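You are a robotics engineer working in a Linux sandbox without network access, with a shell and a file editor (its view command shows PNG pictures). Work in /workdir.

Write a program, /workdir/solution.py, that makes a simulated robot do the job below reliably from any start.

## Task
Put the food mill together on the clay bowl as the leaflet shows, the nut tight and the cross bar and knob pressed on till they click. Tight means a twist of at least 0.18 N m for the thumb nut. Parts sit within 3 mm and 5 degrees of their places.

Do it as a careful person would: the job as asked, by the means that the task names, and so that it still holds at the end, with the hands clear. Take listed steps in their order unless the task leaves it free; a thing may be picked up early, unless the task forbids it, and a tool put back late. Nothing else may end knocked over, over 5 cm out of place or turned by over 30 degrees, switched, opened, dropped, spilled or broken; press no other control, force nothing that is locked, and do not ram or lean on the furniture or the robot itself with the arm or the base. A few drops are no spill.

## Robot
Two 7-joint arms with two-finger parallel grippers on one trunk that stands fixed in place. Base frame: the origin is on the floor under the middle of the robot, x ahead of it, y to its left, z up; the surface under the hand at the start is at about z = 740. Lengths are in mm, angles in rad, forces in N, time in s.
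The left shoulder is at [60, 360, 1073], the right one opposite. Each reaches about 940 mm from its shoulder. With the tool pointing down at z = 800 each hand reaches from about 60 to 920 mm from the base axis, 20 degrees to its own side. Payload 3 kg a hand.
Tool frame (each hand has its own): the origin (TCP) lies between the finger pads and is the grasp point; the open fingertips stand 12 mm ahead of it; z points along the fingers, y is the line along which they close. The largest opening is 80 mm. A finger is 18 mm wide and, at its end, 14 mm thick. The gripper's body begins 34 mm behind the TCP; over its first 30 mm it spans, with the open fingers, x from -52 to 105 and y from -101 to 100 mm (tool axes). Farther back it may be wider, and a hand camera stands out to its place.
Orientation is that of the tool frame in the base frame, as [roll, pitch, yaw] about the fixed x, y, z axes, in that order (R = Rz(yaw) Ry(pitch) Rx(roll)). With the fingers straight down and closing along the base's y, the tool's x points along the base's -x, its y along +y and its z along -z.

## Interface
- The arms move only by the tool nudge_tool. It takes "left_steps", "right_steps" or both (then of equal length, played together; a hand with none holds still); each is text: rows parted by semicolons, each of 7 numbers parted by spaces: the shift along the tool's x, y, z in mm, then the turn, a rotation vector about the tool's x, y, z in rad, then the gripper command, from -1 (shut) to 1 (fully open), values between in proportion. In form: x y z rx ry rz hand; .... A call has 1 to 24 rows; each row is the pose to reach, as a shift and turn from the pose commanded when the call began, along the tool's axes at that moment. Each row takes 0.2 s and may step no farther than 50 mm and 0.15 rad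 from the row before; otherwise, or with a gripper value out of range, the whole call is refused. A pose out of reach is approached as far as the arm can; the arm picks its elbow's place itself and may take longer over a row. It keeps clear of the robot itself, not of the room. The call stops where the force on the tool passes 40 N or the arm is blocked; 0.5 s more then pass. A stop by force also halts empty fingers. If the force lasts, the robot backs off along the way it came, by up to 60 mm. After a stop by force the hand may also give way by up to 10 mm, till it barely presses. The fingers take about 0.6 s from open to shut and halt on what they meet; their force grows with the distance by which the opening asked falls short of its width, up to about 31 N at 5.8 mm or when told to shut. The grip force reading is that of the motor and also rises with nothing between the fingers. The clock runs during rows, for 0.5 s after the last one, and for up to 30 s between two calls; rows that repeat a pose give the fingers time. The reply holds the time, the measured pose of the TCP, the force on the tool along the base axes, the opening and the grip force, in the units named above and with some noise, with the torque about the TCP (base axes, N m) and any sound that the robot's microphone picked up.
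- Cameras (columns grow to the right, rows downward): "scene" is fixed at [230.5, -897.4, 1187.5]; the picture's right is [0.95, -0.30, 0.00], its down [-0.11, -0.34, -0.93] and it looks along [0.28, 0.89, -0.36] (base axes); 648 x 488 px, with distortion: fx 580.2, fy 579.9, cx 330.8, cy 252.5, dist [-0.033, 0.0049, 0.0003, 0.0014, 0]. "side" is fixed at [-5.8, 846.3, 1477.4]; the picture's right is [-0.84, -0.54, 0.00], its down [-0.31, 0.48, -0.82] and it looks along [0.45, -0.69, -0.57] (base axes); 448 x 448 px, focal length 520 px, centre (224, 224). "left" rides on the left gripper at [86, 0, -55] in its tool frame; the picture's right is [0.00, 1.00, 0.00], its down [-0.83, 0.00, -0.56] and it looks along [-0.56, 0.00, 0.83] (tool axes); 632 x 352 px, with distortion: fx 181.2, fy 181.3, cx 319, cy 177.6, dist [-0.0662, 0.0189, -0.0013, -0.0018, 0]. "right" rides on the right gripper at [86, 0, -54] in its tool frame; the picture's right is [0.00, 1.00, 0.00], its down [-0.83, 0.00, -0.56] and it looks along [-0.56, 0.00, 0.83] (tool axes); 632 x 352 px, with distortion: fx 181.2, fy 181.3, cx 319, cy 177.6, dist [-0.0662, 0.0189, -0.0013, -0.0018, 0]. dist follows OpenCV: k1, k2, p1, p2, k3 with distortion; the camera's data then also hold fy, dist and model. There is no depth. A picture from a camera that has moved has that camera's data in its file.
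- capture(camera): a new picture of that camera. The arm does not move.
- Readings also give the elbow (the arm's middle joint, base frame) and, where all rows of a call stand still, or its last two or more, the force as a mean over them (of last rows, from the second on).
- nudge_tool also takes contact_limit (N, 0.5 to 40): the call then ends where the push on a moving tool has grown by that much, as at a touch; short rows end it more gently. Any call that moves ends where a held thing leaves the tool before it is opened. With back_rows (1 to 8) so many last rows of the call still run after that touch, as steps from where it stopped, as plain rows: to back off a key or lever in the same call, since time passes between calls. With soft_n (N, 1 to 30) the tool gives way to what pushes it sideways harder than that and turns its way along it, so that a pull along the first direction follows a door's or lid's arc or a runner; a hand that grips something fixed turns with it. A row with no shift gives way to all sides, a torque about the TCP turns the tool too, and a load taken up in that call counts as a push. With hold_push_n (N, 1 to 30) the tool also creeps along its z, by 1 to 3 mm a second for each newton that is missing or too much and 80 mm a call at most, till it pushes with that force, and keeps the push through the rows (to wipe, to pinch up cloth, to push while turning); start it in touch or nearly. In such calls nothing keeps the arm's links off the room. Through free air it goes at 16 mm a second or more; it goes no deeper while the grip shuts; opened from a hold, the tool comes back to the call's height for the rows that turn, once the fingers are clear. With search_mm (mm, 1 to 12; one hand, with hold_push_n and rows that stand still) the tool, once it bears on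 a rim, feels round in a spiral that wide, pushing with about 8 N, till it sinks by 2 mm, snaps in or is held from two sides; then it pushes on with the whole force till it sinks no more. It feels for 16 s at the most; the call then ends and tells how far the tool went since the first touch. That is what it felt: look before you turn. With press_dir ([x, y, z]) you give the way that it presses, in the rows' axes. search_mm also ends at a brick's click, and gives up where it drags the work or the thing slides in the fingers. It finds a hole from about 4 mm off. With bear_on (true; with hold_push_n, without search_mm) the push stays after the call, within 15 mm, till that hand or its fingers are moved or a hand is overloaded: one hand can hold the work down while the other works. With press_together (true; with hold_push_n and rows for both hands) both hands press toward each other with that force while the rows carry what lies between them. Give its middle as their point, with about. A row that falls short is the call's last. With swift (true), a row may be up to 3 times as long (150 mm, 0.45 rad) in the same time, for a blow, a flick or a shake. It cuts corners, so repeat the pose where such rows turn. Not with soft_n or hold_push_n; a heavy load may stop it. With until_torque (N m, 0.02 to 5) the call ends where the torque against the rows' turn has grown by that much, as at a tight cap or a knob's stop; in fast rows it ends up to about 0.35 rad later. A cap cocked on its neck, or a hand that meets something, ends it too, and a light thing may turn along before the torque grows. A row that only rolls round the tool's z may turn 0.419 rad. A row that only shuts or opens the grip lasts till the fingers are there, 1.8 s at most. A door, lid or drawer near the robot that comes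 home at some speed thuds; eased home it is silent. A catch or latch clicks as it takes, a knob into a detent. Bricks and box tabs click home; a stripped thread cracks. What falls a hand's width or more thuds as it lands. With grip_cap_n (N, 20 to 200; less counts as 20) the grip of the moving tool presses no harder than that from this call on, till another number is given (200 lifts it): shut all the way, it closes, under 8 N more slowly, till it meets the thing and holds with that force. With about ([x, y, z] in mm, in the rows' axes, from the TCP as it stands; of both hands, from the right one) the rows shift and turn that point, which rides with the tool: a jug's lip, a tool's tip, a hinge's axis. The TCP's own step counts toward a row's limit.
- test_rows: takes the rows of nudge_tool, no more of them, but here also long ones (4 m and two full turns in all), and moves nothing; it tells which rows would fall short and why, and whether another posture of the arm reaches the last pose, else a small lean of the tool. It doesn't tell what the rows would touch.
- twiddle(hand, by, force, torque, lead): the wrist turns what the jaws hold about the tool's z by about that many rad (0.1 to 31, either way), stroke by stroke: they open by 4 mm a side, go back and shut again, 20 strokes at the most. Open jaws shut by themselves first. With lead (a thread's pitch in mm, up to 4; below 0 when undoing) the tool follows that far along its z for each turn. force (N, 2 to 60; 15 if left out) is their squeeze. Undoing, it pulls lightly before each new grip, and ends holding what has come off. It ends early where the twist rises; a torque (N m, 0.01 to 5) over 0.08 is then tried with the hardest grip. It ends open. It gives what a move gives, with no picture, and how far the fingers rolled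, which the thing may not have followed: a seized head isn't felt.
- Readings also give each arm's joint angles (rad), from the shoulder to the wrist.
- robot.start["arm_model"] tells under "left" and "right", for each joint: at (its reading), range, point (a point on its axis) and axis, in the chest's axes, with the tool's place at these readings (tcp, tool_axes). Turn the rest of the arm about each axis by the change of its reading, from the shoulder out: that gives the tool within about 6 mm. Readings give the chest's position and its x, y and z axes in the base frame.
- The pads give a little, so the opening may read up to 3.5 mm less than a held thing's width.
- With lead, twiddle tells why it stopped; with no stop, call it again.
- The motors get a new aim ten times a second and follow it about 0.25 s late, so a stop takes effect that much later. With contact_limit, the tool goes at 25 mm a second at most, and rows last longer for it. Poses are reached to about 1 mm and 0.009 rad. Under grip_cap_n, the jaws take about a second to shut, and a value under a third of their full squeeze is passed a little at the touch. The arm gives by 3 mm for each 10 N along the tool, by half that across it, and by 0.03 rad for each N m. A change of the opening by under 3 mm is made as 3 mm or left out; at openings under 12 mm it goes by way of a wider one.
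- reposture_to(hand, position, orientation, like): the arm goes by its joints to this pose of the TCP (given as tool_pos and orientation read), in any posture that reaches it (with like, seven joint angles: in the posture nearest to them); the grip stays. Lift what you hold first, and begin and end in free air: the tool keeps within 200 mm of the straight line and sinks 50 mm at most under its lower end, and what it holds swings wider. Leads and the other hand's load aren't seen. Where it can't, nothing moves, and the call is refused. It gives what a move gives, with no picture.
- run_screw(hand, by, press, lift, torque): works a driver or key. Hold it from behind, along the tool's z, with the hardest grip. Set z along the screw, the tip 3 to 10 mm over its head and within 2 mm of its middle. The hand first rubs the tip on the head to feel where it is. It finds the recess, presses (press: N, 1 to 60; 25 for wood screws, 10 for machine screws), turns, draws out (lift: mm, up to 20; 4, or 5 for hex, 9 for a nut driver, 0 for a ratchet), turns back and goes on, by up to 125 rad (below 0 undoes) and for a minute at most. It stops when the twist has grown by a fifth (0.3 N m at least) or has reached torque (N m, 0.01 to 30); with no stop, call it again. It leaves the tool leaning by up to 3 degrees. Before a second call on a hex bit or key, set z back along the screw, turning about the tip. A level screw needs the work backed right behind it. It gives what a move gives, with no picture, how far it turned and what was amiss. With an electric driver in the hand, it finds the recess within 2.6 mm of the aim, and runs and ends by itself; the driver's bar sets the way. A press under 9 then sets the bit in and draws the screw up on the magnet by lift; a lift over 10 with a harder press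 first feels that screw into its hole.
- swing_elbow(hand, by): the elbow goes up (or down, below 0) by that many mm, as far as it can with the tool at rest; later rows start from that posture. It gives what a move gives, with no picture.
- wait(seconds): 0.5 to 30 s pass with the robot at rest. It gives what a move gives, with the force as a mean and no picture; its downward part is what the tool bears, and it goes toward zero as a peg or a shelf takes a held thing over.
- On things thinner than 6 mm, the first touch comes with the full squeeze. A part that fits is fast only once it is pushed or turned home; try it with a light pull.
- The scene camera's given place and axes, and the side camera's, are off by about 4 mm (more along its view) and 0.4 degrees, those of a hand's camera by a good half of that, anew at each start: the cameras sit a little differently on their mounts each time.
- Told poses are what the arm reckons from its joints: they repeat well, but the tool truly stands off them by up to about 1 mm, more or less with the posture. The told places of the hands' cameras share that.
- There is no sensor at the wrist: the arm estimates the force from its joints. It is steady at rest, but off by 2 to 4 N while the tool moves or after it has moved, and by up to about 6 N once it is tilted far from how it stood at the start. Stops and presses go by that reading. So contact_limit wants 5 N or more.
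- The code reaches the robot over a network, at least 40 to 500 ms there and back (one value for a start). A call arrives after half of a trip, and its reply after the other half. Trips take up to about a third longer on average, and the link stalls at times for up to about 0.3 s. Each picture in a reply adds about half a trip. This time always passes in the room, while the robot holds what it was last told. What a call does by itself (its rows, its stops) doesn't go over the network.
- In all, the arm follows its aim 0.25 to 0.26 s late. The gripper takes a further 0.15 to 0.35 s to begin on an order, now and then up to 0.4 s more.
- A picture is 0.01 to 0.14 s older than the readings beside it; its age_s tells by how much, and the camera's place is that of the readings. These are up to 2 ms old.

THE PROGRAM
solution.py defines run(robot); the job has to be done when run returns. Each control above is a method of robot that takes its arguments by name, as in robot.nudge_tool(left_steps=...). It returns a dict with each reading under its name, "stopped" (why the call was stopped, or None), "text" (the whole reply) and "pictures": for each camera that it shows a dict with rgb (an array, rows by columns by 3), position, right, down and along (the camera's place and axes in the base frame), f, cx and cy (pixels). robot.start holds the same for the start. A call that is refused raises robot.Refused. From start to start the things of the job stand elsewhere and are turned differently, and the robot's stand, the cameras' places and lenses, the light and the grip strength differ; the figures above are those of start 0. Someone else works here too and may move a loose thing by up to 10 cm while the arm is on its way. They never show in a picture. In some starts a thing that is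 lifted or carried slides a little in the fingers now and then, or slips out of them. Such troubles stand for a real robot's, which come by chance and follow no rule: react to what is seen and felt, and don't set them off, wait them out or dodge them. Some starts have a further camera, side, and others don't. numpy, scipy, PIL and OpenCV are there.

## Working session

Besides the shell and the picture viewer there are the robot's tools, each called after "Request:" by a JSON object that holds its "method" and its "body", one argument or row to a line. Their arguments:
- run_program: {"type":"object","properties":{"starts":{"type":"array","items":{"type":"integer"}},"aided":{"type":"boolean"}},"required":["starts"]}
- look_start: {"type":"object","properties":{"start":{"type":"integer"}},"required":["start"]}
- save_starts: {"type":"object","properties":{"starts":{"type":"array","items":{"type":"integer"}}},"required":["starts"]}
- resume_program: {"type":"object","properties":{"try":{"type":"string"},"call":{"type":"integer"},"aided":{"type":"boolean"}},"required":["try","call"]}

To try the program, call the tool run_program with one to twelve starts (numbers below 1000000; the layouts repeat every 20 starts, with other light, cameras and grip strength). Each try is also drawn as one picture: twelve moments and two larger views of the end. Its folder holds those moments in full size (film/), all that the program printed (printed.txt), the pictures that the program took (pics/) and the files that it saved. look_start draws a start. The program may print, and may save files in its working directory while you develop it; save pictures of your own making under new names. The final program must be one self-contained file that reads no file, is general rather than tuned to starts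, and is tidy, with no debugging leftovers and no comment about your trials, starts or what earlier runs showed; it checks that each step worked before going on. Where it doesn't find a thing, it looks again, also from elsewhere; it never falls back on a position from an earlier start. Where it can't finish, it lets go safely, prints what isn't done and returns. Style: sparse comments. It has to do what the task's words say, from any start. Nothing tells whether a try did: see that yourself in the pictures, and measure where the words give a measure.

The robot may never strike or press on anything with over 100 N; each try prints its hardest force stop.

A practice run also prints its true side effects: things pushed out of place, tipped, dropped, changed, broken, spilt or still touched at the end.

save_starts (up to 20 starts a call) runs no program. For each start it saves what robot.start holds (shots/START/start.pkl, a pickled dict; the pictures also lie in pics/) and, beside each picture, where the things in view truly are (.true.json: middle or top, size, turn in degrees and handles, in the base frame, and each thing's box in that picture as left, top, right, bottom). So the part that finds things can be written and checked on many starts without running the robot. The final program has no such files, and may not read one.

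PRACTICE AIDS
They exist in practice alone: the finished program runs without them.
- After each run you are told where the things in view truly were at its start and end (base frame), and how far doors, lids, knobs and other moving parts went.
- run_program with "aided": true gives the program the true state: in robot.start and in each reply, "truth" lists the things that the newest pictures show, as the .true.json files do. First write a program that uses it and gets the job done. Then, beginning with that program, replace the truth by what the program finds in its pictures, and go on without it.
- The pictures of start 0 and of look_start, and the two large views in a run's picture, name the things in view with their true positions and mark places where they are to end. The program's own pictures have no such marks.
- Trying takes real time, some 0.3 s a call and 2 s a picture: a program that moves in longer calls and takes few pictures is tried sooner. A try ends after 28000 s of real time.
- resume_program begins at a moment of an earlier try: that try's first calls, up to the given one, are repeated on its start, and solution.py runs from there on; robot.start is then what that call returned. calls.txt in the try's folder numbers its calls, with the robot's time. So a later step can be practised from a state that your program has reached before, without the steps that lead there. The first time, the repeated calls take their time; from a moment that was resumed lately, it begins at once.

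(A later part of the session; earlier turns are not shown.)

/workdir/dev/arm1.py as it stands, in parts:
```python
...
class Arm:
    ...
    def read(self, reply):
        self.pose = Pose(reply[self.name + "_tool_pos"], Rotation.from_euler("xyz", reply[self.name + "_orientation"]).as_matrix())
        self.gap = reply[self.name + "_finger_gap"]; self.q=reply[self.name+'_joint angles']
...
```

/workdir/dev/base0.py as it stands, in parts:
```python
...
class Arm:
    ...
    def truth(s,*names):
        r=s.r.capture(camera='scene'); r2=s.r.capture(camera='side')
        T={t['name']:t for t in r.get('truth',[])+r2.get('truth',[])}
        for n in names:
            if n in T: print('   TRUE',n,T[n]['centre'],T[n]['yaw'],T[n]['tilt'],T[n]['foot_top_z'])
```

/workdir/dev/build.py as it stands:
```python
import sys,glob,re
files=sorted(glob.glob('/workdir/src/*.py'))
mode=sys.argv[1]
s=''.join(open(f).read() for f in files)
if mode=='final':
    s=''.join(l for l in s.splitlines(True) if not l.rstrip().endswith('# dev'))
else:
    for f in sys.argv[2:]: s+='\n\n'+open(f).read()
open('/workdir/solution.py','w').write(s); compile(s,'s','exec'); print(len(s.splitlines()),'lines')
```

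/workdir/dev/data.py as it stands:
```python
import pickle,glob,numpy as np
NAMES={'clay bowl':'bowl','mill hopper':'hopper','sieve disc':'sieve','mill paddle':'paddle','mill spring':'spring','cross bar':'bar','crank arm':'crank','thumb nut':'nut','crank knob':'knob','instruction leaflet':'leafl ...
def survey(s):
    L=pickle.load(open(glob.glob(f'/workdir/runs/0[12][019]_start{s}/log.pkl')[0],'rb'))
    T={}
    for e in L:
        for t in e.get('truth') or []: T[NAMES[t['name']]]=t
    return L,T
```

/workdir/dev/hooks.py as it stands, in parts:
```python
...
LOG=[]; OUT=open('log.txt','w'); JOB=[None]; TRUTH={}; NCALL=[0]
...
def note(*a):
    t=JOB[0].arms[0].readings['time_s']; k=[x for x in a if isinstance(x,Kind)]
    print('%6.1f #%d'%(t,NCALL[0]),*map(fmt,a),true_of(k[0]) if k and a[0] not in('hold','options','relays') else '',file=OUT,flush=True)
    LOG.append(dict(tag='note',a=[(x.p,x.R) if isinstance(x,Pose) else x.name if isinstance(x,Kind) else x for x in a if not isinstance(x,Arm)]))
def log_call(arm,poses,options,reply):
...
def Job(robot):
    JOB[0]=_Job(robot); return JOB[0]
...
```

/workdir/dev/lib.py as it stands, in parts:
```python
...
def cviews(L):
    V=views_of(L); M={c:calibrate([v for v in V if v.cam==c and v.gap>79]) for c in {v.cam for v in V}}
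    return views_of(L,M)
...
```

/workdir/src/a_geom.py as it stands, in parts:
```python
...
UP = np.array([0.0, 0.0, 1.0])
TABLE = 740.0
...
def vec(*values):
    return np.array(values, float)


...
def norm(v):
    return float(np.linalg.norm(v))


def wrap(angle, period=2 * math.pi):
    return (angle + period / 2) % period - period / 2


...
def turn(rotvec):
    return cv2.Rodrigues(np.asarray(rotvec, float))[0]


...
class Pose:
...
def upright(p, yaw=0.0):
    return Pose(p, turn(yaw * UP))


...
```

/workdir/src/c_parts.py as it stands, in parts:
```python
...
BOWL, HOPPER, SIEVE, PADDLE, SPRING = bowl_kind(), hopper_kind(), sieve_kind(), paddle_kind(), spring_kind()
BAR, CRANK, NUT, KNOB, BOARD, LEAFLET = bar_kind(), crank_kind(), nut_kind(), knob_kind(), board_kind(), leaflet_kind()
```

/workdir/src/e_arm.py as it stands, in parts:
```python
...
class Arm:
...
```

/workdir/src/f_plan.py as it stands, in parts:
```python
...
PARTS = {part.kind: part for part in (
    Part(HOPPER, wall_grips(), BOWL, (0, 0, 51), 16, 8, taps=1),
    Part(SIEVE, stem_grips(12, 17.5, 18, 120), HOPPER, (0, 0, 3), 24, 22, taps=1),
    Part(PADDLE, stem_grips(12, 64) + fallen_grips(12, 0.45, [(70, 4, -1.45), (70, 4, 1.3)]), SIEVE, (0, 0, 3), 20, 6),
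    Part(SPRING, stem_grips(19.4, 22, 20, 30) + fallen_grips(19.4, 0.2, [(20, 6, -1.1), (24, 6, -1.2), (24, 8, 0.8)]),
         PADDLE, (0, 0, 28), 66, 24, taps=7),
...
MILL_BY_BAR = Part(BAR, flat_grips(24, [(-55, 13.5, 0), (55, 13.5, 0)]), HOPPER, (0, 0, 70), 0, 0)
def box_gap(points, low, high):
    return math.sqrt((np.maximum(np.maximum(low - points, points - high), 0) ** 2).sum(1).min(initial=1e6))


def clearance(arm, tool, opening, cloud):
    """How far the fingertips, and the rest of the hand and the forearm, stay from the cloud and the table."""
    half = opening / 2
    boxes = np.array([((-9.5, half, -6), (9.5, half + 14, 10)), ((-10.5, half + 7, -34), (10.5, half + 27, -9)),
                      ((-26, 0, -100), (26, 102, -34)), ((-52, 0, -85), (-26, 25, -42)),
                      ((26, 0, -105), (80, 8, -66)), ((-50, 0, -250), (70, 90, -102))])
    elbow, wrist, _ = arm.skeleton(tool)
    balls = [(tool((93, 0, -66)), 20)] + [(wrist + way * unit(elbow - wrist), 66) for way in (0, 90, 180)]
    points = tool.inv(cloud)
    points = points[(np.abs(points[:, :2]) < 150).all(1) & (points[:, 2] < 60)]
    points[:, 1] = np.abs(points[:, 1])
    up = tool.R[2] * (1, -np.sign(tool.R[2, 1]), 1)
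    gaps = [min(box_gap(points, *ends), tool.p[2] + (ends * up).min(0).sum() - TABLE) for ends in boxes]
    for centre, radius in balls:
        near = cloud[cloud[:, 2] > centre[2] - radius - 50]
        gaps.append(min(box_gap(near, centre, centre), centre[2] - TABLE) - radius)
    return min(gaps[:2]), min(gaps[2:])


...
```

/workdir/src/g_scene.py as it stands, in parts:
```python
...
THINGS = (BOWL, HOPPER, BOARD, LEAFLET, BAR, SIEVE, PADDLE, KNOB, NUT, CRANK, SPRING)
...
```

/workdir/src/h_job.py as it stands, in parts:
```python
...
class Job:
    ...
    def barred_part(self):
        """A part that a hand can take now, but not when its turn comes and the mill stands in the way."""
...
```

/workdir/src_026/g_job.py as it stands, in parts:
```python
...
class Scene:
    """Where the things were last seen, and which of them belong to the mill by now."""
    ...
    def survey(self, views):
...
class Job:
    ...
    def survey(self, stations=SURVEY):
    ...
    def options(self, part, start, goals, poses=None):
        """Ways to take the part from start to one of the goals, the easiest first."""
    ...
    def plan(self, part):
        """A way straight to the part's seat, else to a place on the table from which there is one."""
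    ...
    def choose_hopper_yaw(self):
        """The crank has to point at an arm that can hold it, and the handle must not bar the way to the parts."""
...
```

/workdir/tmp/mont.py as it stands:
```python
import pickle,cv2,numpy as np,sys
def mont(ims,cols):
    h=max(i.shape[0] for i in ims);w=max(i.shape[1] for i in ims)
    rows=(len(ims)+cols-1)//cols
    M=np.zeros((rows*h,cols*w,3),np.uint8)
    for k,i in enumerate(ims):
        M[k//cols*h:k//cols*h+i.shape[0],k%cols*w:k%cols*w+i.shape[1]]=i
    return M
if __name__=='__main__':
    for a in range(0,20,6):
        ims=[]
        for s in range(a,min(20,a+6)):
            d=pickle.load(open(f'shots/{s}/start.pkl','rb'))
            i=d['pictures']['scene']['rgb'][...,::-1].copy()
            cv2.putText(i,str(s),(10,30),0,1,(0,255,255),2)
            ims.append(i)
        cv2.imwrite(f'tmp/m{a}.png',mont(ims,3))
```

```bash
cd /workdir && cat tmp/plan.py; echo ------; cat tmp/det.py; echo ------; cat tmp/fin.py; echo -----; cat dev/lib.py; ls runs | tail -30
```

```text
exec(open('dev/lib.py').read())
TR=pickle.load(open('tmp/truth.pkl','rb'))
def note(*a): pass
class Fake:
    class Refused(Exception): pass
    def __init__(s): s.start={'chest position':[0,0,1073],**{n+'_tool_pos':[400,0,1100] for n in ('left','right')},**{n+'_orientation':[3.14,0,3.14] for n in ('left','right')}}
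def true_pose(k,t):
    R=turn(np.radians(t['yaw'])*UP)
    if k is SPRING and t['tilt']>45: R=turn(np.radians(95)*UP)@turn(LYING); return Pose(vec(*t['centre'])-R@k.middle,R)
    if k is CRANK and t['tilt']>2:
        return None
    p=vec(*t['centre'])-R@k.middle; p[2]=t['foot_top_z'][0]; return Pose(p,R)
Arm.reaches=lambda s,*a:True
Job.make_way=lambda s,a:None
for s in map(int,sys.argv[1:]):
    job=Job(Fake()); sc=job.scene; t0=time.process_time()
    fn=f'tmp/scene{s}.pkl'
    try: P,sc.table=pickle.load(open(fn,'rb')); sc.poses={k:Pose(*P[k.name]) for k in THINGS if k.name in P}
    except FileNotFoundError:
        sc.survey(cviews(survey(s+20)[0])); pickle.dump(({k.name:(p.p,p.R) for k,p in sc.poses.items()},sc.table),open(fn,'wb'))
    for k in THINGS:
        if k not in sc.poses: sc.poses[k]=true_pose(k,TR[s][k.name])
        elif k is not SPRING and TR[s][k.name]['tilt']<2: sc.poses[k]=upright((*sc.poses[k].p[:2],TR[s][k.name]['foot_top_z'][0]),sc.poses[k].yaw)
    t0=time.process_time()
    try:
        job.choose_hopper_yaw(); out=f'{s} yaw {np.degrees(sc.hopper_yaw):.0f} {time.process_time()-t0:.0f}s:'
        for k,part in PARTS.items():
            for _ in range(3):
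                t0=time.process_time(); c,arm,tool,grip,goal=job.plan(part); grip=grip.pose; sc.poses[k]=goal
                out+=f" {k.name[:3]}{arm.name[0].upper()}"+(f" p{np.arcsin(-grip.R[2,0]):.1f}" if abs(grip.R[2,0])>.01 else '')+('>tab' if goal.p[2]<770 else '')+f"({c:.0f}"+(f",{time.process_time()-t0:.0f}s)" if time.process_time()-t0>2 else ')')
                if goal.p[2]>770: break
    except Trouble as e: out+=f' FAIL {e}'
    print(out,flush=True)
------
exec(open('dev/lib.py').read())
K=[BOWL,HOPPER,BOARD,LEAFLET,BAR,SIEVE,PADDLE,KNOB,NUT,CRANK,SPRING]
def centre(k,pose): return pose((k.bulk.min(0)+k.bulk.max(0))/2)
for s in map(int,sys.argv[1:]):
    L,T=survey(s); t0=time.process_time(); V=cviews(L); ch=Chart(V,(200,-650),(1150,750))
    top=ch.table_top(); out=''; found={}
    for k in K:
        free=top.copy()
        for o,p in found.items():
            if o in (BOWL,HOPPER,LEAFLET) or o.colour==k.colour or (k is SPRING and o is not BOARD): free&=~ch.cover(p(o.bulk),6)
        sc,q=find(k,ch,free,found.get(BOARD)); found[k]=q
        away=~ch.cover(centre(k,q)[None]+[[0,0,0],[1,0,0],[0,1,0]],60)
        s2=find(k,ch,free&away,found.get(BOARD))[0] if k in (SPRING,NUT,KNOB,CRANK,PADDLE,SIEVE) else 0
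        e=centre(k,q)-T[k.name]['centre']; dy=np.degrees(wrap(q.yaw-np.radians(T[k.name]['yaw']),2*np.pi/k.turns))
        if k in (SPRING,NUT,CRANK,SIEVE) or norm(e[:2])>4 or (k.turns<24 and abs(dy)>3): out+=f" {k.name[:3]} {sc:.2f}"+(f"/{s2:.2f}" if s2 else '')+f" {norm(e[:2]):.0f},{e[2]:.0f}"+(f",{dy:.0f}" if k.turns<24 else '')+(f" t{np.degrees(q.tilt):.0f}" if q.tilt>.05 else '')+'|'
    print(s,'%.0fs'%(time.process_time()-t0),out,flush=True)
------
import pickle,sys,glob
for run in sys.argv[1:]:
    try: L=pickle.load(open(run+'/log.pkl','rb'))
    except Exception as e: print(run,e); continue
    T={}
    for e in L:
        if e['tag']=='pic':
            for t in e['truth'] or []: T[t['name']]=t
    print(run,' | '.join(f"{n.split()[-1]} {t['centre'][0]:.0f},{t['centre'][1]:.0f} z{t['foot_top_z'][0]} y{t['yaw']} t{t['tilt']}" for n,t in T.items() if 'leaf' not in n and 'board' not in n))
print(T['thumb nut'])
-----
import sys,pickle,glob,time
sys.path[:0]=['/workdir/dev','/workdir/tmp']
from data import *
from mont import mont
for f in sorted(glob.glob('/workdir/src/*.py')): exec(compile(open(f).read(),f,'exec'))
np.set_printoptions(precision=2,suppress=True,linewidth=200)
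def tint_of(pics):
    t=np.vstack([chroma(p['rgb'])[:222:3,::3].reshape(-1,2) for p in pics]); return np.median(t[t[:,0]<np.percentile(t[:,0],15)+.05],0)
def views_of(L,mounts=None):
    out=[]
    for cam in ('left','right'):
        E=[e for e in L if e['cam']==cam and 'p' in e]
        if not E: continue
        tint=tint_of([e['pic'] for e in E])
        bias=np.median([(camera_pose(e['pic'])@MOUNT.inv).p-e['p'] for e in E],0)
        for e in E:
            v=View(e['pic'],(camera_pose(e['pic'])@MOUNT.inv).moved(-bias),mounts[cam] if mounts else MOUNT,e['gap'],tint); v.cam=cam; v.tag=e['tag']; out.append(v)
    return out
def overlay(v,items,c,half,n=380,gain=1.25):
    u,w=v.project(np.array(c,float)); h=half*181/max(v.pose.inv(c)[2],20); s=n/2/h
    im=cv2.warpAffine(np.ascontiguousarray(v.rgb[...,::-1]),np.array([[-1/s,0,u+h],[0,-1/s,w+h]]),(n,n),flags=cv2.INTER_CUBIC|cv2.WARP_INVERSE_MAP)
    im=np.clip(im*gain,0,255).astype(np.uint8)
    for sh,pose in items:
        P,T,ok=sh.edges(pose.inv(v.pose.p)); P=pose(P[ok])
        if len(P): P=P[v.sees(P)]
        for a,b in v.project(P): cv2.circle(im,(int(round((u+h-a)*s)),int(round((w+h-b)*s))),1,(0,0,255),-1)
    return im
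def label(im,t): cv2.putText(im,t,(4,16),0,.5,(0,255,255),1); return im

def cviews(L):
    V=views_of(L); M={c:calibrate([v for v in V if v.cam==c and v.gap>79]) for c in {v.cam for v in V}}
    return views_of(L,M)
def gsolve(f,D,items,reaches,free=(0,1,5),log=True):
    """items: list of [pose, views]"""
    n=len(D); m=len(free)
    for reach in reaches:
        N=n+m*len(items); H=np.eye(N)*.02; G=np.zeros(N); sh=f(**D); alts=[f(**{**D,k:D[k]+1e-4}) for k in D]; rr=[]
        for i,(pose,V) in enumerate(items):
            idx=np.r_[0:n,n+m*i:n+m*i+m]
            for v in V:
                eye=pose.inv(v.pose.p); P,T,ok=sh.edges(eye); ok&=v.sees(pose(P))
                if ok.sum()<5: continue
                W=pose(P[ok]); uv=v.project(W); t=unit(v.project(pose(P[ok]+.1*T[ok]))-uv); nn=np.c_[t[:,1],-t[:,0]]
                off,w=v.find_edges(uv,nn,reach); w=w/(1+(off/(reach/4))**2); J=[]
                for a in alts:
                    P2=a.edges(eye)[0]; J.append(((v.project(pose(P2[ok]))-uv)*nn).sum(1)/1e-4 if len(P2)==len(P) else 0*off)
                for k in free:
                    e=np.zeros(6); e[k]=1e-5; J.append(((v.project(pose.moved(e[:3],e[3:])(P[ok]))-uv)*nn).sum(1)/1e-5)
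                J=np.array(J).T; H[np.ix_(idx,idx)]+=J.T@(J*w[:,None]); G[idx]+=J.T@(w*off); rr+=list(off[w>.1])
        x=np.linalg.solve(H,G)
        for i,k in enumerate(D): D[k]+=x[i]
        for i,it in enumerate(items): e=np.zeros(6); e[list(free)]=x[n+m*i:n+m*i+m]; it[0]=it[0].moved(e[:3],e[3:])
    if log: print({k:round(float(v),2) for k,v in D.items()},'res %.2f'%np.median(np.abs(rr)))
def tpose(t,z=740): return upright((*t['centre'][:2],z),np.radians(t['yaw']))
def run_views(run):
    L=pickle.load(open(f'/workdir/runs/{run}/log.pkl','rb')); cal=L[-1]['arms']; out=[]
    for e in L:
        if e['tag']!='pic': continue
        m,b,t=cal[e['cam']]
        class Lazy(dict):
            def __missing__(s,k,e=e,m=m,b=b,t=t):
                s['v']=View(e['pic'],(camera_pose(e['pic'])@MOUNT.inv).moved(-b),Pose(m,MOUNT.R),e['gap'],t); return s['v']
        d=Lazy(e); d['T']={NAMES[t['name']]:t for t in e.get('truth') or []}; out.append(d)
    return out
020_start28
020_start29
020_start30
020_start31
020_start32
020_start33
020_start34
020_start35
020_start36
020_start37
021_start38
021_start39
022_start11
023_start11
023_start12
023_start16
023_start8
024_start8
025_start8
026_start0
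026_start1
026_start11
026_start12
026_start16
026_start3
026_start4
026_start8
027_start12
028_start12
029_start12
```

```bash
cd /workdir && python3 - <<'E'
import re
s=open('src/f_plan.py').read()
s=s.replace("gaps = [min(box_gap(points, *ends), tool.p[2] + (ends * up).min(0).sum() - TABLE) for ends in boxes]","gaps = [min(box_gap(points, *span), tool.p[2] + (span * up).min(0).sum() - TABLE) for span in boxes]")
open('src/f_plan.py','w').write(s)
E
cat > tmp/det.py <<'E'
exec(open('dev/lib.py').read())
def note(tag,k,r,p): R[k]=(r,p)
for s in map(int,sys.argv[1:]):
    L,T=survey(s); t0=time.process_time(); V=cviews(L); R={}
    sc=Scene(); sc.survey(V); out=''
    pickle.dump(({k.name:(p.p,p.R) for k,p in sc.poses.items()},sc.table),open(f'tmp/scene{s-20}.pkl','wb'))
    for k in THINGS:
        r,q=R[k]
        e=q(k.middle)-T[k.name]['centre']; dy=np.degrees(wrap(q.yaw-np.radians(T[k.name]['yaw']),2*np.pi/k.turns))
        if r<0.7 or q.tilt>.05 or norm(e[:2])>4 or (k.turns<24 and abs(dy)>3) or k is SPRING: out+=f" {k.name[:3]} {r:.2f} {norm(e[:2]):.0f},{e[2]:.0f}"+(f",{dy:.0f}" if k.turns<24 else '')+(f" t{np.degrees(q.tilt):.0f}/{T[k.name]['tilt']}" if q.tilt>.05 else '')+'|'
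    print(s,'%.0fs'%(time.process_time()-t0),out,flush=True)
E
(OMP_NUM_THREADS=1 python3 tmp/det.py 20 21 22 23 24 25 26 27 28 29 > tmp/det_a.txt 2>&1 &) ; OMP_NUM_THREADS=1 timeout 570 python3 tmp/det.py 30 31 32 33 34 35 36 37 38 39 > tmp/det_b.txt 2>&1; sleep 5; cat tmp/det_a.txt tmp/det_b.txt
```

```text
20 20s  cra 1.04 2,-0,1 t3/0| spr 1.02 1,0|
21 18s  spr 0.92 1,1|
22 20s  cra 0.73 2,-2,-0 t4/0| spr 0.81 1,1|
23 21s  spr 0.78 0,1|
24 20s  spr 0.60 1,-0 t90/90|
25 21s  spr 0.80 0,1|
26 19s  sie 0.70 0,3 t12/0| pad 0.62 1,-2,3| spr 0.94 1,0|
27 20s  cra 0.89 1,0,0 t7/7| spr 0.94 2,1|
28 19s  cra 0.83 1,-1,0 t4/0| spr 0.86 0,0|
29 21s  cra 0.91 2,-0,0 t8/8| spr 0.89 1,0|
30 21s  spr 0.75 2,1|
31 20s  cra 0.99 0,-2,-0 t3/0| spr 0.93 2,1|
32 20s  cra 0.85 2,-2,0 t3/0| spr 0.86 2,0|
33 21s  pad 0.66 2,1,0| nut 0.79 4,-1| cra 0.83 3,-5,-0 t6/0| spr 0.81 2,1|
34 20s  cra 0.94 2,-1,-0 t10/9| spr 0.94 2,0|
35 21s  nut 0.47 70,-4| cra 0.96 0,-1,-1 t11/12| spr 0.77 1,1|
36 19s  spr 0.96 3,1|
37 20s  cra 0.94 1,-1,-0 t3/0| spr 0.81 2,0|
38 21s  spr 0.72 3,0|
39 21s  cra 0.94 2,1,-0 t5/0| spr 0.86 1,1|
```

```bash
cd /workdir && cat > tmp/plan.py <<'E'
exec(open('dev/lib.py').read())
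TR=pickle.load(open('tmp/truth.pkl','rb'))
def note(*a): pass
class Fake:
    class Refused(Exception): pass
    def __init__(s): s.start={'chest position':np.array([0,0,1073.]),**{n+'_tool_pos':[400,0,1100] for n in ('left','right')},**{n+'_orientation':[3.14,0,3.14] for n in ('left','right')}}
def true_pose(k,t):
    R=turn(np.radians(t['yaw'])*UP)
    p=vec(*t['centre'])-R@k.middle; p[2]=t['foot_top_z'][0]; return Pose(p,R)
Arm.reaches=lambda s,*a:True
Job.make_way=lambda s,a:None
def load(s):
    job=Job(Fake()); sc=job.scene
    P,sc.table=pickle.load(open(f'tmp/scene{s}.pkl','rb')); sc.poses={k:Pose(*P[k.name]) for k in THINGS if k.name in P}
    for k in THINGS:
        if k not in sc.poses: sc.poses[k]=true_pose(k,TR[s][k.name])
        elif k is not SPRING and TR[s][k.name]['tilt']<2: sc.poses[k]=upright((*sc.poses[k].p[:2],TR[s][k.name]['foot_top_z'][0]),sc.poses[k].yaw)
    return job,sc
def show(k,o,t0):
    c,arm,tool,grip,goal=o; grip=grip.pose
    return f" {k.name[:3]}{arm.name[0].upper()}"+(f" p{np.arcsin(-grip.R[2,0]):.1f}" if abs(grip.R[2,0])>.01 else '')+('>tab' if goal is not None and goal.p[2]<770 else '')+f"({c:.0f}"+(f",{time.process_time()-t0:.0f}s)" if time.process_time()-t0>2 else ')')
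if __name__=='__main__':
  for s in map(int,sys.argv[1:]):
    job,sc=load(s); t0=time.process_time(); out=f'{s}'
    try:
        for _ in range(3):
            sc.hopper_yaw=job.choose_hopper_yaw(); out+=f' yaw {np.degrees(sc.hopper_yaw):.0f} {time.process_time()-t0:.0f}s:'
            part=job.barred_part()
            if part is None: break
            t0=time.process_time(); o=job.plan(part); out+=' BARRED'+show(part.kind,o,t0); sc.poses[part.kind]=o.goal
        for k,part in PARTS.items():
            for _ in range(3):
                t0=time.process_time(); o=job.plan(part); sc.poses[k]=o.goal; out+=show(k,o,t0)
                if o.goal.p[2]>770: break
            sc.mill=[*(sc.mill or [BOWL]),k]
        o=job.options(MILL_BY_BAR,sc.poses[BAR],[]); out+=' mill'+(show(BAR,o[0],time.process_time()) if o else ' NONE')
    except Trouble as e: out+=f' FAIL {e}'
    print(out,flush=True)
E
(OMP_NUM_THREADS=1 python3 tmp/plan.py 0 1 2 3 4 5 6 7 8 9 > tmp/det_a.txt 2>&1 &) ; OMP_NUM_THREADS=1 timeout 570 python3 tmp/plan.py 10 11 12 13 14 15 16 17 18 19 > tmp/det_b.txt 2>&1; sleep 25; cat tmp/det_a.txt tmp/det_b.txt
```

```text
0 yaw 285 19s: hopL(2) sieR(4) padR(4) sprL(3) barR(3) craR>tab(6,9s) craR(2) nutR(2) knoR(2) mill barL(2)
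1 yaw 105 29s: hopL(3) sieR(4) padL(4) sprR(3) barL(3) craR(3) nutR(2) knoR(3) mill barR(2)
2 yaw 255 16s: hopL(3) sieR(4) padR(4) sprR(3) barL(3) craL p0.4>tab(11,8s) craR(3) nutR(2) knoR p0.5(5) mill barL(1)
3 yaw 285 11s: hopL(4) sieL(4) padL p-0.2(5) sprL(3) barL p0.2(4) craL(4) nutR p0.2(4) knoR p0.2(3) mill barL(1)
4 yaw 255 7s: hopL(3) sieL(5) padR p0.2(6) sprL p-1.2>tab(7,4s) sprL(3) barL(3) craR p0.2(4) nutL p0.2(4) knoR(3) mill barL(1)
5 yaw 105 27s: hopL(2) sieR(4) padR(4) sprR p0.2(5) barL(3) craL(2) nutR(2) knoR(2) mill barR(1)
6 yaw 300 17s: hopL(3) sieL(5) padL p-0.7(13,19s) sprR(3) barR(3) craR p0.5(7) nutR(2) knoR(2) mill barL(1)
7 yaw 255 6s: hopL(4) sieL(5) padL(5) sprL(3) barR p0.2(6) craL p-0.5(7) nutR p0.2(4) knoR(3) mill barL(2)
8 yaw 105 17s: hopL(3) sieR(4) padR(4) sprL(3) barR(3) craR(2) nutL(2) knoR(2) mill barR(1)
9 yaw 270 12s: hopL(3) sieL(5) padR(4) sprL(3) barL(5) craL(3) nutR(2) knoR(2) mill barL(1)
10 yaw 270 13s: hopL(3) sieR(7) padL(4) sprL(3) barL p0.2(3) craL(2) nutL(2) knoL(2) mill barL(1)
11 yaw 90 19s: hopL(3) sieR(4) padR(4) sprR(3) barL(3) craL p0.2(5) nutR p0.2(4) knoR(2) mill barR(1)
12 yaw 270 17s: hopL(3) sieL(5) padR(4) sprR(3) barL(3) craR(3) nutR(2) knoR(2) mill barL(1)
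13 yaw 255 18s: hopL(3) sieL(4) padL(4) sprR p0.2(4) barL(4) craL(2) nutL(2) knoR(2) mill barL(1)
14 yaw 270 33s: hopL(3) sieR(4) padL(4) sprR(4) barR(3) craL(3) nutR(2) knoR(2) mill barL(1)
15 yaw 105 29s: hopL(3) sieL(4) padR(4) sprR p0.2(3) barR(3) craR(2) nutR(2) knoL(2) mill barR(1)
16 yaw 90 20s: hopL(3) sieR(4) padR(4) sprL(3) barL(3) craR(2) nutR(2) knoR(2) mill barR(1)
17 yaw 270 18s: hopL(3) sieL(4) padL(4) sprL(3) barL p0.2(3) craR>tab(7,7s) craR(3) nutR(3) knoL(2) mill barL(1)
18 yaw 285 15s: hopL(3) sieL(4) padL(4) sprL(3) barL(3) craR(3) nutR(2) knoR(2) mill barL(2)
19 yaw 270 11s: hopL(3) sieL(4) padL(5) sprL(3) barL(3) craR(3) nutR(3) knoR(2) mill barL(1)
```

```bash
cd /workdir && python3 dev/build.py dev dev/hooks.py
```

```text
1766 lines
```

Request:
{"method": "run_program", "body": {
  "starts": [26,24,33,1],
  "aided": true
}}

```text
start 26: the program crashed; ended at 1100 s after 645 calls; force stops 0; side effects: none; picture: runs/030_start26/film.png
truly, at the start (base frame, mm): clay bowl middle [638.0, 16.0, 781.0], turned -89.0 degrees; mill hopper middle [621.0, 342.0, 780.0], turned -151.0 degrees; sieve disc middle [466.0, 51.0, 750.0], turned 180.0 degrees; mill paddle middle [868.0, 27.0, 786.0], turned 151.0 degrees; mill spring middle [683.0, -313.0, 757.0], turned -28.0 degrees; crank arm middle [687.0, -136.0, 753.0], turned -23.0 degrees; cross bar middle [541.0, -214.0, 759.0], turned -85.0 degrees; thumb nut middle [797.0, -389.0, 747.0], turned -118.0 degrees; crank knob middle [677.0, -433.0, 759.0], turned 36.0 degrees; wide drying board middle [503.0, -238.0, 748.0], turned -85.0 degrees
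truly, at the end (base frame, mm): clay bowl middle [638.0, 16.0, 781.0], turned -89.0 degrees; mill hopper middle [601.0, -1.0, 832.0], turned -61.0 degrees; sieve disc middle [639.0, 20.0, 805.0], turned 116.0 degrees; mill paddle middle [640.0, 19.0, 843.0], turned -70.0 degrees; mill spring middle [640.0, 20.0, 843.0], turned -78.0 degrees; crank arm middle [655.0, -11.0, 884.0], turned -64.0 degrees; cross bar middle [639.0, 19.0, 865.0], turned -61.0 degrees; thumb nut middle [640.0, 19.0, 887.0], turned 89.0 degrees; crank knob middle [730.0, -265.0, 755.0], turned 146.0 degrees
Trying again: there is no way to take the paddle.
Trying again: there is no way to take the paddle.
Trying again: there is no way to take the paddle.
Trying again: something is in the way to the crank.
Trying again: the knob slipped out of the fingers.
Trying again: there is no way to take the knob.
Trying again: there is no way to take the knob.
Trying again: there is no way to take the knob.
Stopped because there is no way to take the knob. Not done: fit the knob, centre the mill.
Traceback (most recent call last):
  File "solution.py", line 1766, in run
    pickle.dump(LOG+[dict(tag='cal',arms={a.name:(a.mount.p,a.bias,a.tint) for a in JOB[0].arms})],open('log.pkl','wb')); print('cpu %.0f'%(time.process_time()-t0))
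    ~~~~~~~~~~~^^^^^^^^^^^^^^^^^^^^^^^^^^^^^^^^^^^^^^^^^^^^^^^^^^^^^^^^^^^^^^^^^^^^^^^^^^^^^^^^^^^^^^^^^^^^^^^^^^^^^^^^^
_pickle.PicklingError: Can't pickle <class '<run_path>.Pose'>: import of module '<run_path>' failed

start 24: the program crashed; ended at 1008 s after 628 calls; force stops 0; side effects: none; picture: runs/030_start24/film.png
truly, at the start (base frame, mm): clay bowl middle [690.0, 176.0, 781.0], turned -177.0 degrees; mill hopper middle [731.0, 446.0, 780.0], turned -72.0 degrees; sieve disc middle [497.0, 131.0, 750.0], turned -60.0 degrees; mill paddle middle [659.0, -417.0, 786.0], turned -152.0 degrees; mill spring middle [403.0, -75.0, 750.0], turned 103.0 degrees; crank arm middle [628.0, -311.0, 753.0], turned 171.0 degrees; cross bar middle [546.0, -107.0, 759.0], turned -84.0 degrees; thumb nut middle [727.0, -76.0, 747.0], turned -8.0 degrees; crank knob middle [660.0, -183.0, 759.0], turned -136.0 degrees; wide drying board middle [509.0, -132.0, 748.0], turned -84.0 degrees
truly, at the end (base frame, mm): clay bowl middle [689.0, 173.0, 781.0], turned -177.0 degrees; mill hopper middle [648.0, 185.0, 832.0], turned -105.0 degrees; sieve disc middle [690.0, 173.0, 805.0], turned 120.0 degrees; mill paddle middle [689.0, 173.0, 843.0], turned -114.0 degrees; mill spring middle [689.0, 173.0, 843.0], turned -66.0 degrees; crank arm middle [679.0, 140.0, 884.0], turned -108.0 degrees; cross bar middle [689.0, 174.0, 865.0], turned -106.0 degrees; thumb nut middle [689.0, 173.0, 887.0], turned -164.0 degrees; crank knob middle [669.0, 108.0, 898.0], turned 43.0 degrees
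Trying again: the hopper slipped out of the fingers.
Trying again: the crank slipped out of the fingers.
The food mill stands assembled on the bowl.
Traceback (most recent call last):
  File "solution.py", line 1766, in run
    pickle.dump(LOG+[dict(tag='cal',arms={a.name:(a.mount.p,a.bias,a.tint) for a in JOB[0].arms})],open('log.pkl','wb')); print('cpu %.0f'%(time.process_time()-t0))
    ~~~~~~~~~~~^^^^^^^^^^^^^^^^^^^^^^^^^^^^^^^^^^^^^^^^^^^^^^^^^^^^^^^^^^^^^^^^^^^^^^^^^^^^^^^^^^^^^^^^^^^^^^^^^^^^^^^^^
_pickle.PicklingError: Can't pickle <class '<run_path>.Pose'>: import of module '<run_path>' failed

start 33: the program crashed; ended at 164 s after 56 calls; force stops 0; side effects: none; picture: runs/030_start33/film.png
truly, at the start (base frame, mm): clay bowl middle [673.0, 138.0, 781.0], turned -90.0 degrees; mill hopper middle [738.0, 450.0, 780.0], turned 57.0 degrees; sieve disc middle [441.0, 266.0, 750.0], turned 76.0 degrees; mill paddle middle [622.0, -67.0, 786.0], turned -87.0 degrees; mill spring middle [724.0, -124.0, 757.0], turned 51.0 degrees; crank arm middle [395.0, -107.0, 768.0], turned -67.0 degrees; cross bar middle [474.0, -90.0, 759.0], turned -88.0 degrees; thumb nut middle [300.0, -196.0, 747.0], turned -129.0 degrees; crank knob middle [603.0, -191.0, 759.0], turned -28.0 degrees; wide drying board middle [434.0, -112.0, 748.0], turned -88.0 degrees; instruction leaflet middle [872.0, -234.0, 873.0], turned -88.0 degrees
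truly, at the end (base frame, mm): clay bowl middle [673.0, 138.0, 781.0], turned -90.0 degrees; mill hopper middle [739.0, 22.0, 831.0], turned -104.0 degrees; sieve disc middle [441.0, 266.0, 750.0], turned 76.0 degrees; mill paddle middle [622.0, -67.0, 786.0], turned -87.0 degrees; mill spring middle [724.0, -124.0, 757.0], turned 51.0 degrees; crank arm middle [395.0, -107.0, 768.0], turned -67.0 degrees; cross bar middle [474.0, -90.0, 759.0], turned -88.0 degrees; thumb nut middle [300.0, -196.0, 747.0], turned -129.0 degrees; crank knob middle [603.0, -191.0, 759.0], turned -28.0 degrees
Trying again: the bowl is not where it was.
Trying again: there is no room to put the hopper down.
Trying again: there is no room to put the hopper down.
Trying again: there is no room to put the hopper down.
Stopped because there is no room to put the hopper down. Not done: fit the hopper, fit the sieve, fit the paddle, fit the spring, fit the bar, fit the crank, fit the nut, fit the knob, tighten the nut, centre the mill.
Traceback (most recent call last):
  File "solution.py", line 1766, in run
    pickle.dump(LOG+[dict(tag='cal',arms={a.name:(a.mount.p,a.bias,a.tint) for a in JOB[0].arms})],open('log.pkl','wb')); print('cpu %.0f'%(time.process_time()-t0))
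    ~~~~~~~~~~~^^^^^^^^^^^^^^^^^^^^^^^^^^^^^^^^^^^^^^^^^^^^^^^^^^^^^^^^^^^^^^^^^^^^^^^^^^^^^^^^^^^^^^^^^^^^^^^^^^^^^^^^^
_pickle.PicklingError: Can't pickle <class '<run_path>.Pose'>: import of module '<run_path>' failed

start 1: the program crashed; ended at 975 s after 592 calls; force stops 0; side effects: none; picture: runs/030_start1/film.png
truly, at the start (base frame, mm): clay bowl middle [524.0, 185.0, 781.0], turned -94.0 degrees; mill hopper middle [593.0, 486.0, 780.0], turned -148.0 degrees; sieve disc middle [330.0, 330.0, 750.0], turned -91.0 degrees; mill paddle middle [551.0, -16.0, 786.0], turned 107.0 degrees; mill spring middle [335.0, 148.0, 757.0], turned -89.0 degrees; crank arm middle [301.0, 210.0, 753.0], turned -26.0 degrees; cross bar middle [415.0, -85.0, 759.0], turned -97.0 degrees; thumb nut middle [638.0, -147.0, 747.0], turned 99.0 degrees; crank knob middle [550.0, -222.0, 759.0], turned 24.0 degrees; instruction leaflet middle [820.0, -144.0, 873.0], turned -89.0 degrees; wide drying board middle [373.0, -100.0, 748.0], turned -97.0 degrees
truly, at the end (base frame, mm): clay bowl middle [524.0, 185.0, 781.0], turned -94.0 degrees; mill hopper middle [565.0, 195.0, 832.0], turned 105.0 degrees; sieve disc middle [523.0, 184.0, 805.0], turned 7.0 degrees; mill paddle middle [523.0, 184.0, 843.0], turned 97.0 degrees; mill spring middle [523.0, 184.0, 843.0], turned 39.0 degrees; crank arm middle [515.0, 217.0, 884.0], turned 103.0 degrees; cross bar middle [523.0, 184.0, 865.0], turned -76.0 degrees; thumb nut middle [523.0, 184.0, 887.0], turned 89.0 degrees; crank knob middle [507.0, 250.0, 898.0], turned 144.0 degrees
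Trying again: the sieve slipped out of the fingers.
Trying again: the paddle slipped out of the fingers.
Trying again: the bar slipped out of the fingers.
The food mill stands assembled on the bowl.
Traceback (most recent call last):
  File "solution.py", line 1766, in run
    pickle.dump(LOG+[dict(tag='cal',arms={a.name:(a.mount.p,a.bias,a.tint) for a in JOB[0].arms})],open('log.pkl','wb')); print('cpu %.0f'%(time.process_time()-t0))
    ~~~~~~~~~~~^^^^^^^^^^^^^^^^^^^^^^^^^^^^^^^^^^^^^^^^^^^^^^^^^^^^^^^^^^^^^^^^^^^^^^^^^^^^^^^^^^^^^^^^^^^^^^^^^^^^^^^^^
_pickle.PicklingError: Can't pickle <class '<run_path>.Pose'>: import of module '<run_path>' failed
```

```bash
cd /workdir && python3 - <<'E'
s=open('dev/hooks.py').read()
s=s.replace("""    LOG.append(dict(tag='note',a=[(x.p,x.R) if isinstance(x,Pose) else x.name if isinstance(x,Kind) else x for x in a if not isinstance(x,Arm)]))""","""    LOG.append(dict(tag='note',n=NCALL[0],a=plain(a)))
def plain(x): return (x.p,x.R) if isinstance(x,Pose) else x.name if isinstance(x,(Kind,Arm)) else [plain(v) for v in x] if isinstance(x,(list,tuple)) else x""")
open('dev/hooks.py','w').write(s)
E
grep -v '^      \.' runs/030_start33/log.txt | cut -c1-230; grep '^      \.' runs/030_start33/log.txt | tail -12 | cut -c1-200; ls runs/030_start33/pics | tail
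```

```text
  46.0 #21 search bowl 0.95 (674.4 136.1 741.1 y-0.0 t-0.7,-0.1)  TRUE(673.0 138.0 740 y-90 t0)
  46.0 #21 search hopper 0.79 (702.6 472.6 737.9 y56.9 t0.1,0.1)  TRUE(702.4 473.1 740 y57 t0)
  46.0 #21 search board 0.84 (435.5 -115.2 738.7 y-88.0 t-0.3,0.3)  TRUE(434.0 -112.0 740 y-88 t0)
  46.0 #21 search leaflet 0.96 (870.8 -234.6 742.0 y-88.2 t0.1,0.3)  TRUE(872.0 -234.0 740 y-88 t0)
  46.0 #21 search bar 0.73 (472.0 -92.8 754.0 y92.3 t-0.1,0.4)  TRUE(474.0 -90.0 755 y-88 t0)
  46.0 #21 search sieve 0.89 (440.7 263.9 738.8 y-0.0 t3.6,2.0)  TRUE(441.0 266.0 740 y76 t0)
  46.0 #21 search paddle 0.70 (620.1 -68.9 740.3 y93.0 t0.0,0.2)  TRUE(622.0 -67.0 740 y-87 t0)
  46.0 #21 search knob 1.03 (602.4 -192.7 740.5 y-0.0 t-0.0,0.0)  TRUE(603.0 -191.0 740 y-28 t0)
  46.0 #21 search nut 0.79 (299.7 -200.0 738.5 y0.0 t-0.1,0.1)  TRUE(300.0 -196.0 740 y-129 t0)
  46.0 #21 search crank 0.87 (381.5 -78.8 749.5 y-67.6 t4.8,4.2)  TRUE(381.8 -76.0 755 y-67 t0)
  46.0 #21 search spring 0.76 (723.7 -125.7 740.0 y0.0 t-0.0,0.0)  TRUE(724.0 -124.0 740 y51 t0)
  46.0 #21 yaws [[10.10 255] [10.20 270] [11.00 105] [11.00 285]] 
  46.0 #22 options hopper [[3.10 left] [3.20 left]] 
  97.8 #31 search hopper 1.03 (702.5 473.8 740.5 y56.7 t0.2,-0.0)  TRUE(702.4 473.1 740 y57 t0)
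 102.8 #34 grasp hopper (737.8 403.9 797.4 y-153.3 t10.3,-20.2)  TRUE(702.4 473.1 740 y57 t0)
 128.8 #45 hold hopper (-0.3 -49.4 83.5 y150.0 t-0.1,22.6) [0.37 (-0.7 -49.2 83.1 y150.5 t-1.2,23.0)] [0.53 (-0.4 -48.4 83.4 y151.0 t-2.5,22.9)] 
 128.8 #45 search bowl 0.00 (674.4 136.1 741.1 y-0.0 t-0.7,-0.1)  TRUE(673.0 138.0 740 y-90 t0)
 128.8 #45 TROUBLE the bowl is not where it was 
 132.0 #46 TROUBLE there is no room to put the hopper down 
 134.0 #47 TROUBLE there is no room to put the hopper down 
 135.9 #48 TROUBLE there is no room to put the hopper down 
 138.0 #49 TROUBLE there is no room to put the hopper down 
      .  128.8 #44 l n5 (709.4 99.4 987.2 y44.9 t-16.3,16.1) err 1.1 0.007 gap 2.7 F[0.0, 0.4, -4.9]  
      .  132.0 #46 l n5 (708.8 99.5 1022.0 y44.8 t-16.2,15.9) err 1.6 0.006 gap 2.7 F[-2.4, -0.9, -5.1]  
      .  134.0 #47 l n5 (708.9 99.1 1058.8 y44.8 t-16.1,15.9) err 1.4 0.005 gap 2.7 F[0.1, -0.2, -5.8]  
      .  135.9 #48 l n5 (708.6 99.3 1095.4 y44.8 t-16.2,16.0) err 1.9 0.006 gap 2.7 F[-1.1, -0.7, -4.5]  
      .  138.0 #49 l n5 (709.3 99.5 1130.3 y44.8 t-16.1,15.9) err 1.0 0.005 gap 2.7 F[0.1, 0.7, -3.7]  
      .  139.9 #50 l n5 (708.4 99.4 1166.4 y44.8 t-16.1,15.9) err 1.9 0.005 gap 2.7 F[-0.2, 0.4, -3.9]  
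      .  145.1 #51 l n21 (708.3 98.8 1062.8 y44.8 t-16.1,15.9) err 2.1 0.005 gap 2.7 F[-0.7, 0.2, -3.6] {'contact_limit': 7} 
      .  150.5 #52 l n22 (709.6 99.1 953.2 y44.8 t-16.2,16.0) err 0.7 0.006 gap 2.7 F[0.2, 0.7, -4.5] {'contact_limit': 7} 
      .  154.7 #53 l n21 (709.9 99.0 881.6 y44.8 t-16.1,15.9) err 32.5 0.005 gap 2.7 F[-0.7, 0.0, -4.2] {'contact_limit': 7} ["stopped in row 16 (left hand): the force on the tool changed by as much a
      .  156.5 #54 l n2 (710.0 99.0 881.7 y45.0 t-16.2,15.9) err 0.5 0.005 gap 23.8 F[0.1, -0.7, -1.3]  
      .  158.3 #55 l n4 (696.7 112.1 923.0 y45.0 t-16.2,15.9) err 1.0 0.005 gap 23.7 F[-1.0, -0.4, -0.6]  
      .  163.5 #56 l n21 (358.3 540.5 1073.1 y0.3 t9.5,-0.0) err 2.6 0.007 gap 23.7 F[-0.3, -0.5, 1.1]  
040_left.json
040_left.png
042_left.json
042_left.png
056_left.json
056_left.png
058_left.json
058_left.png
060_left.json
060_left.png
```

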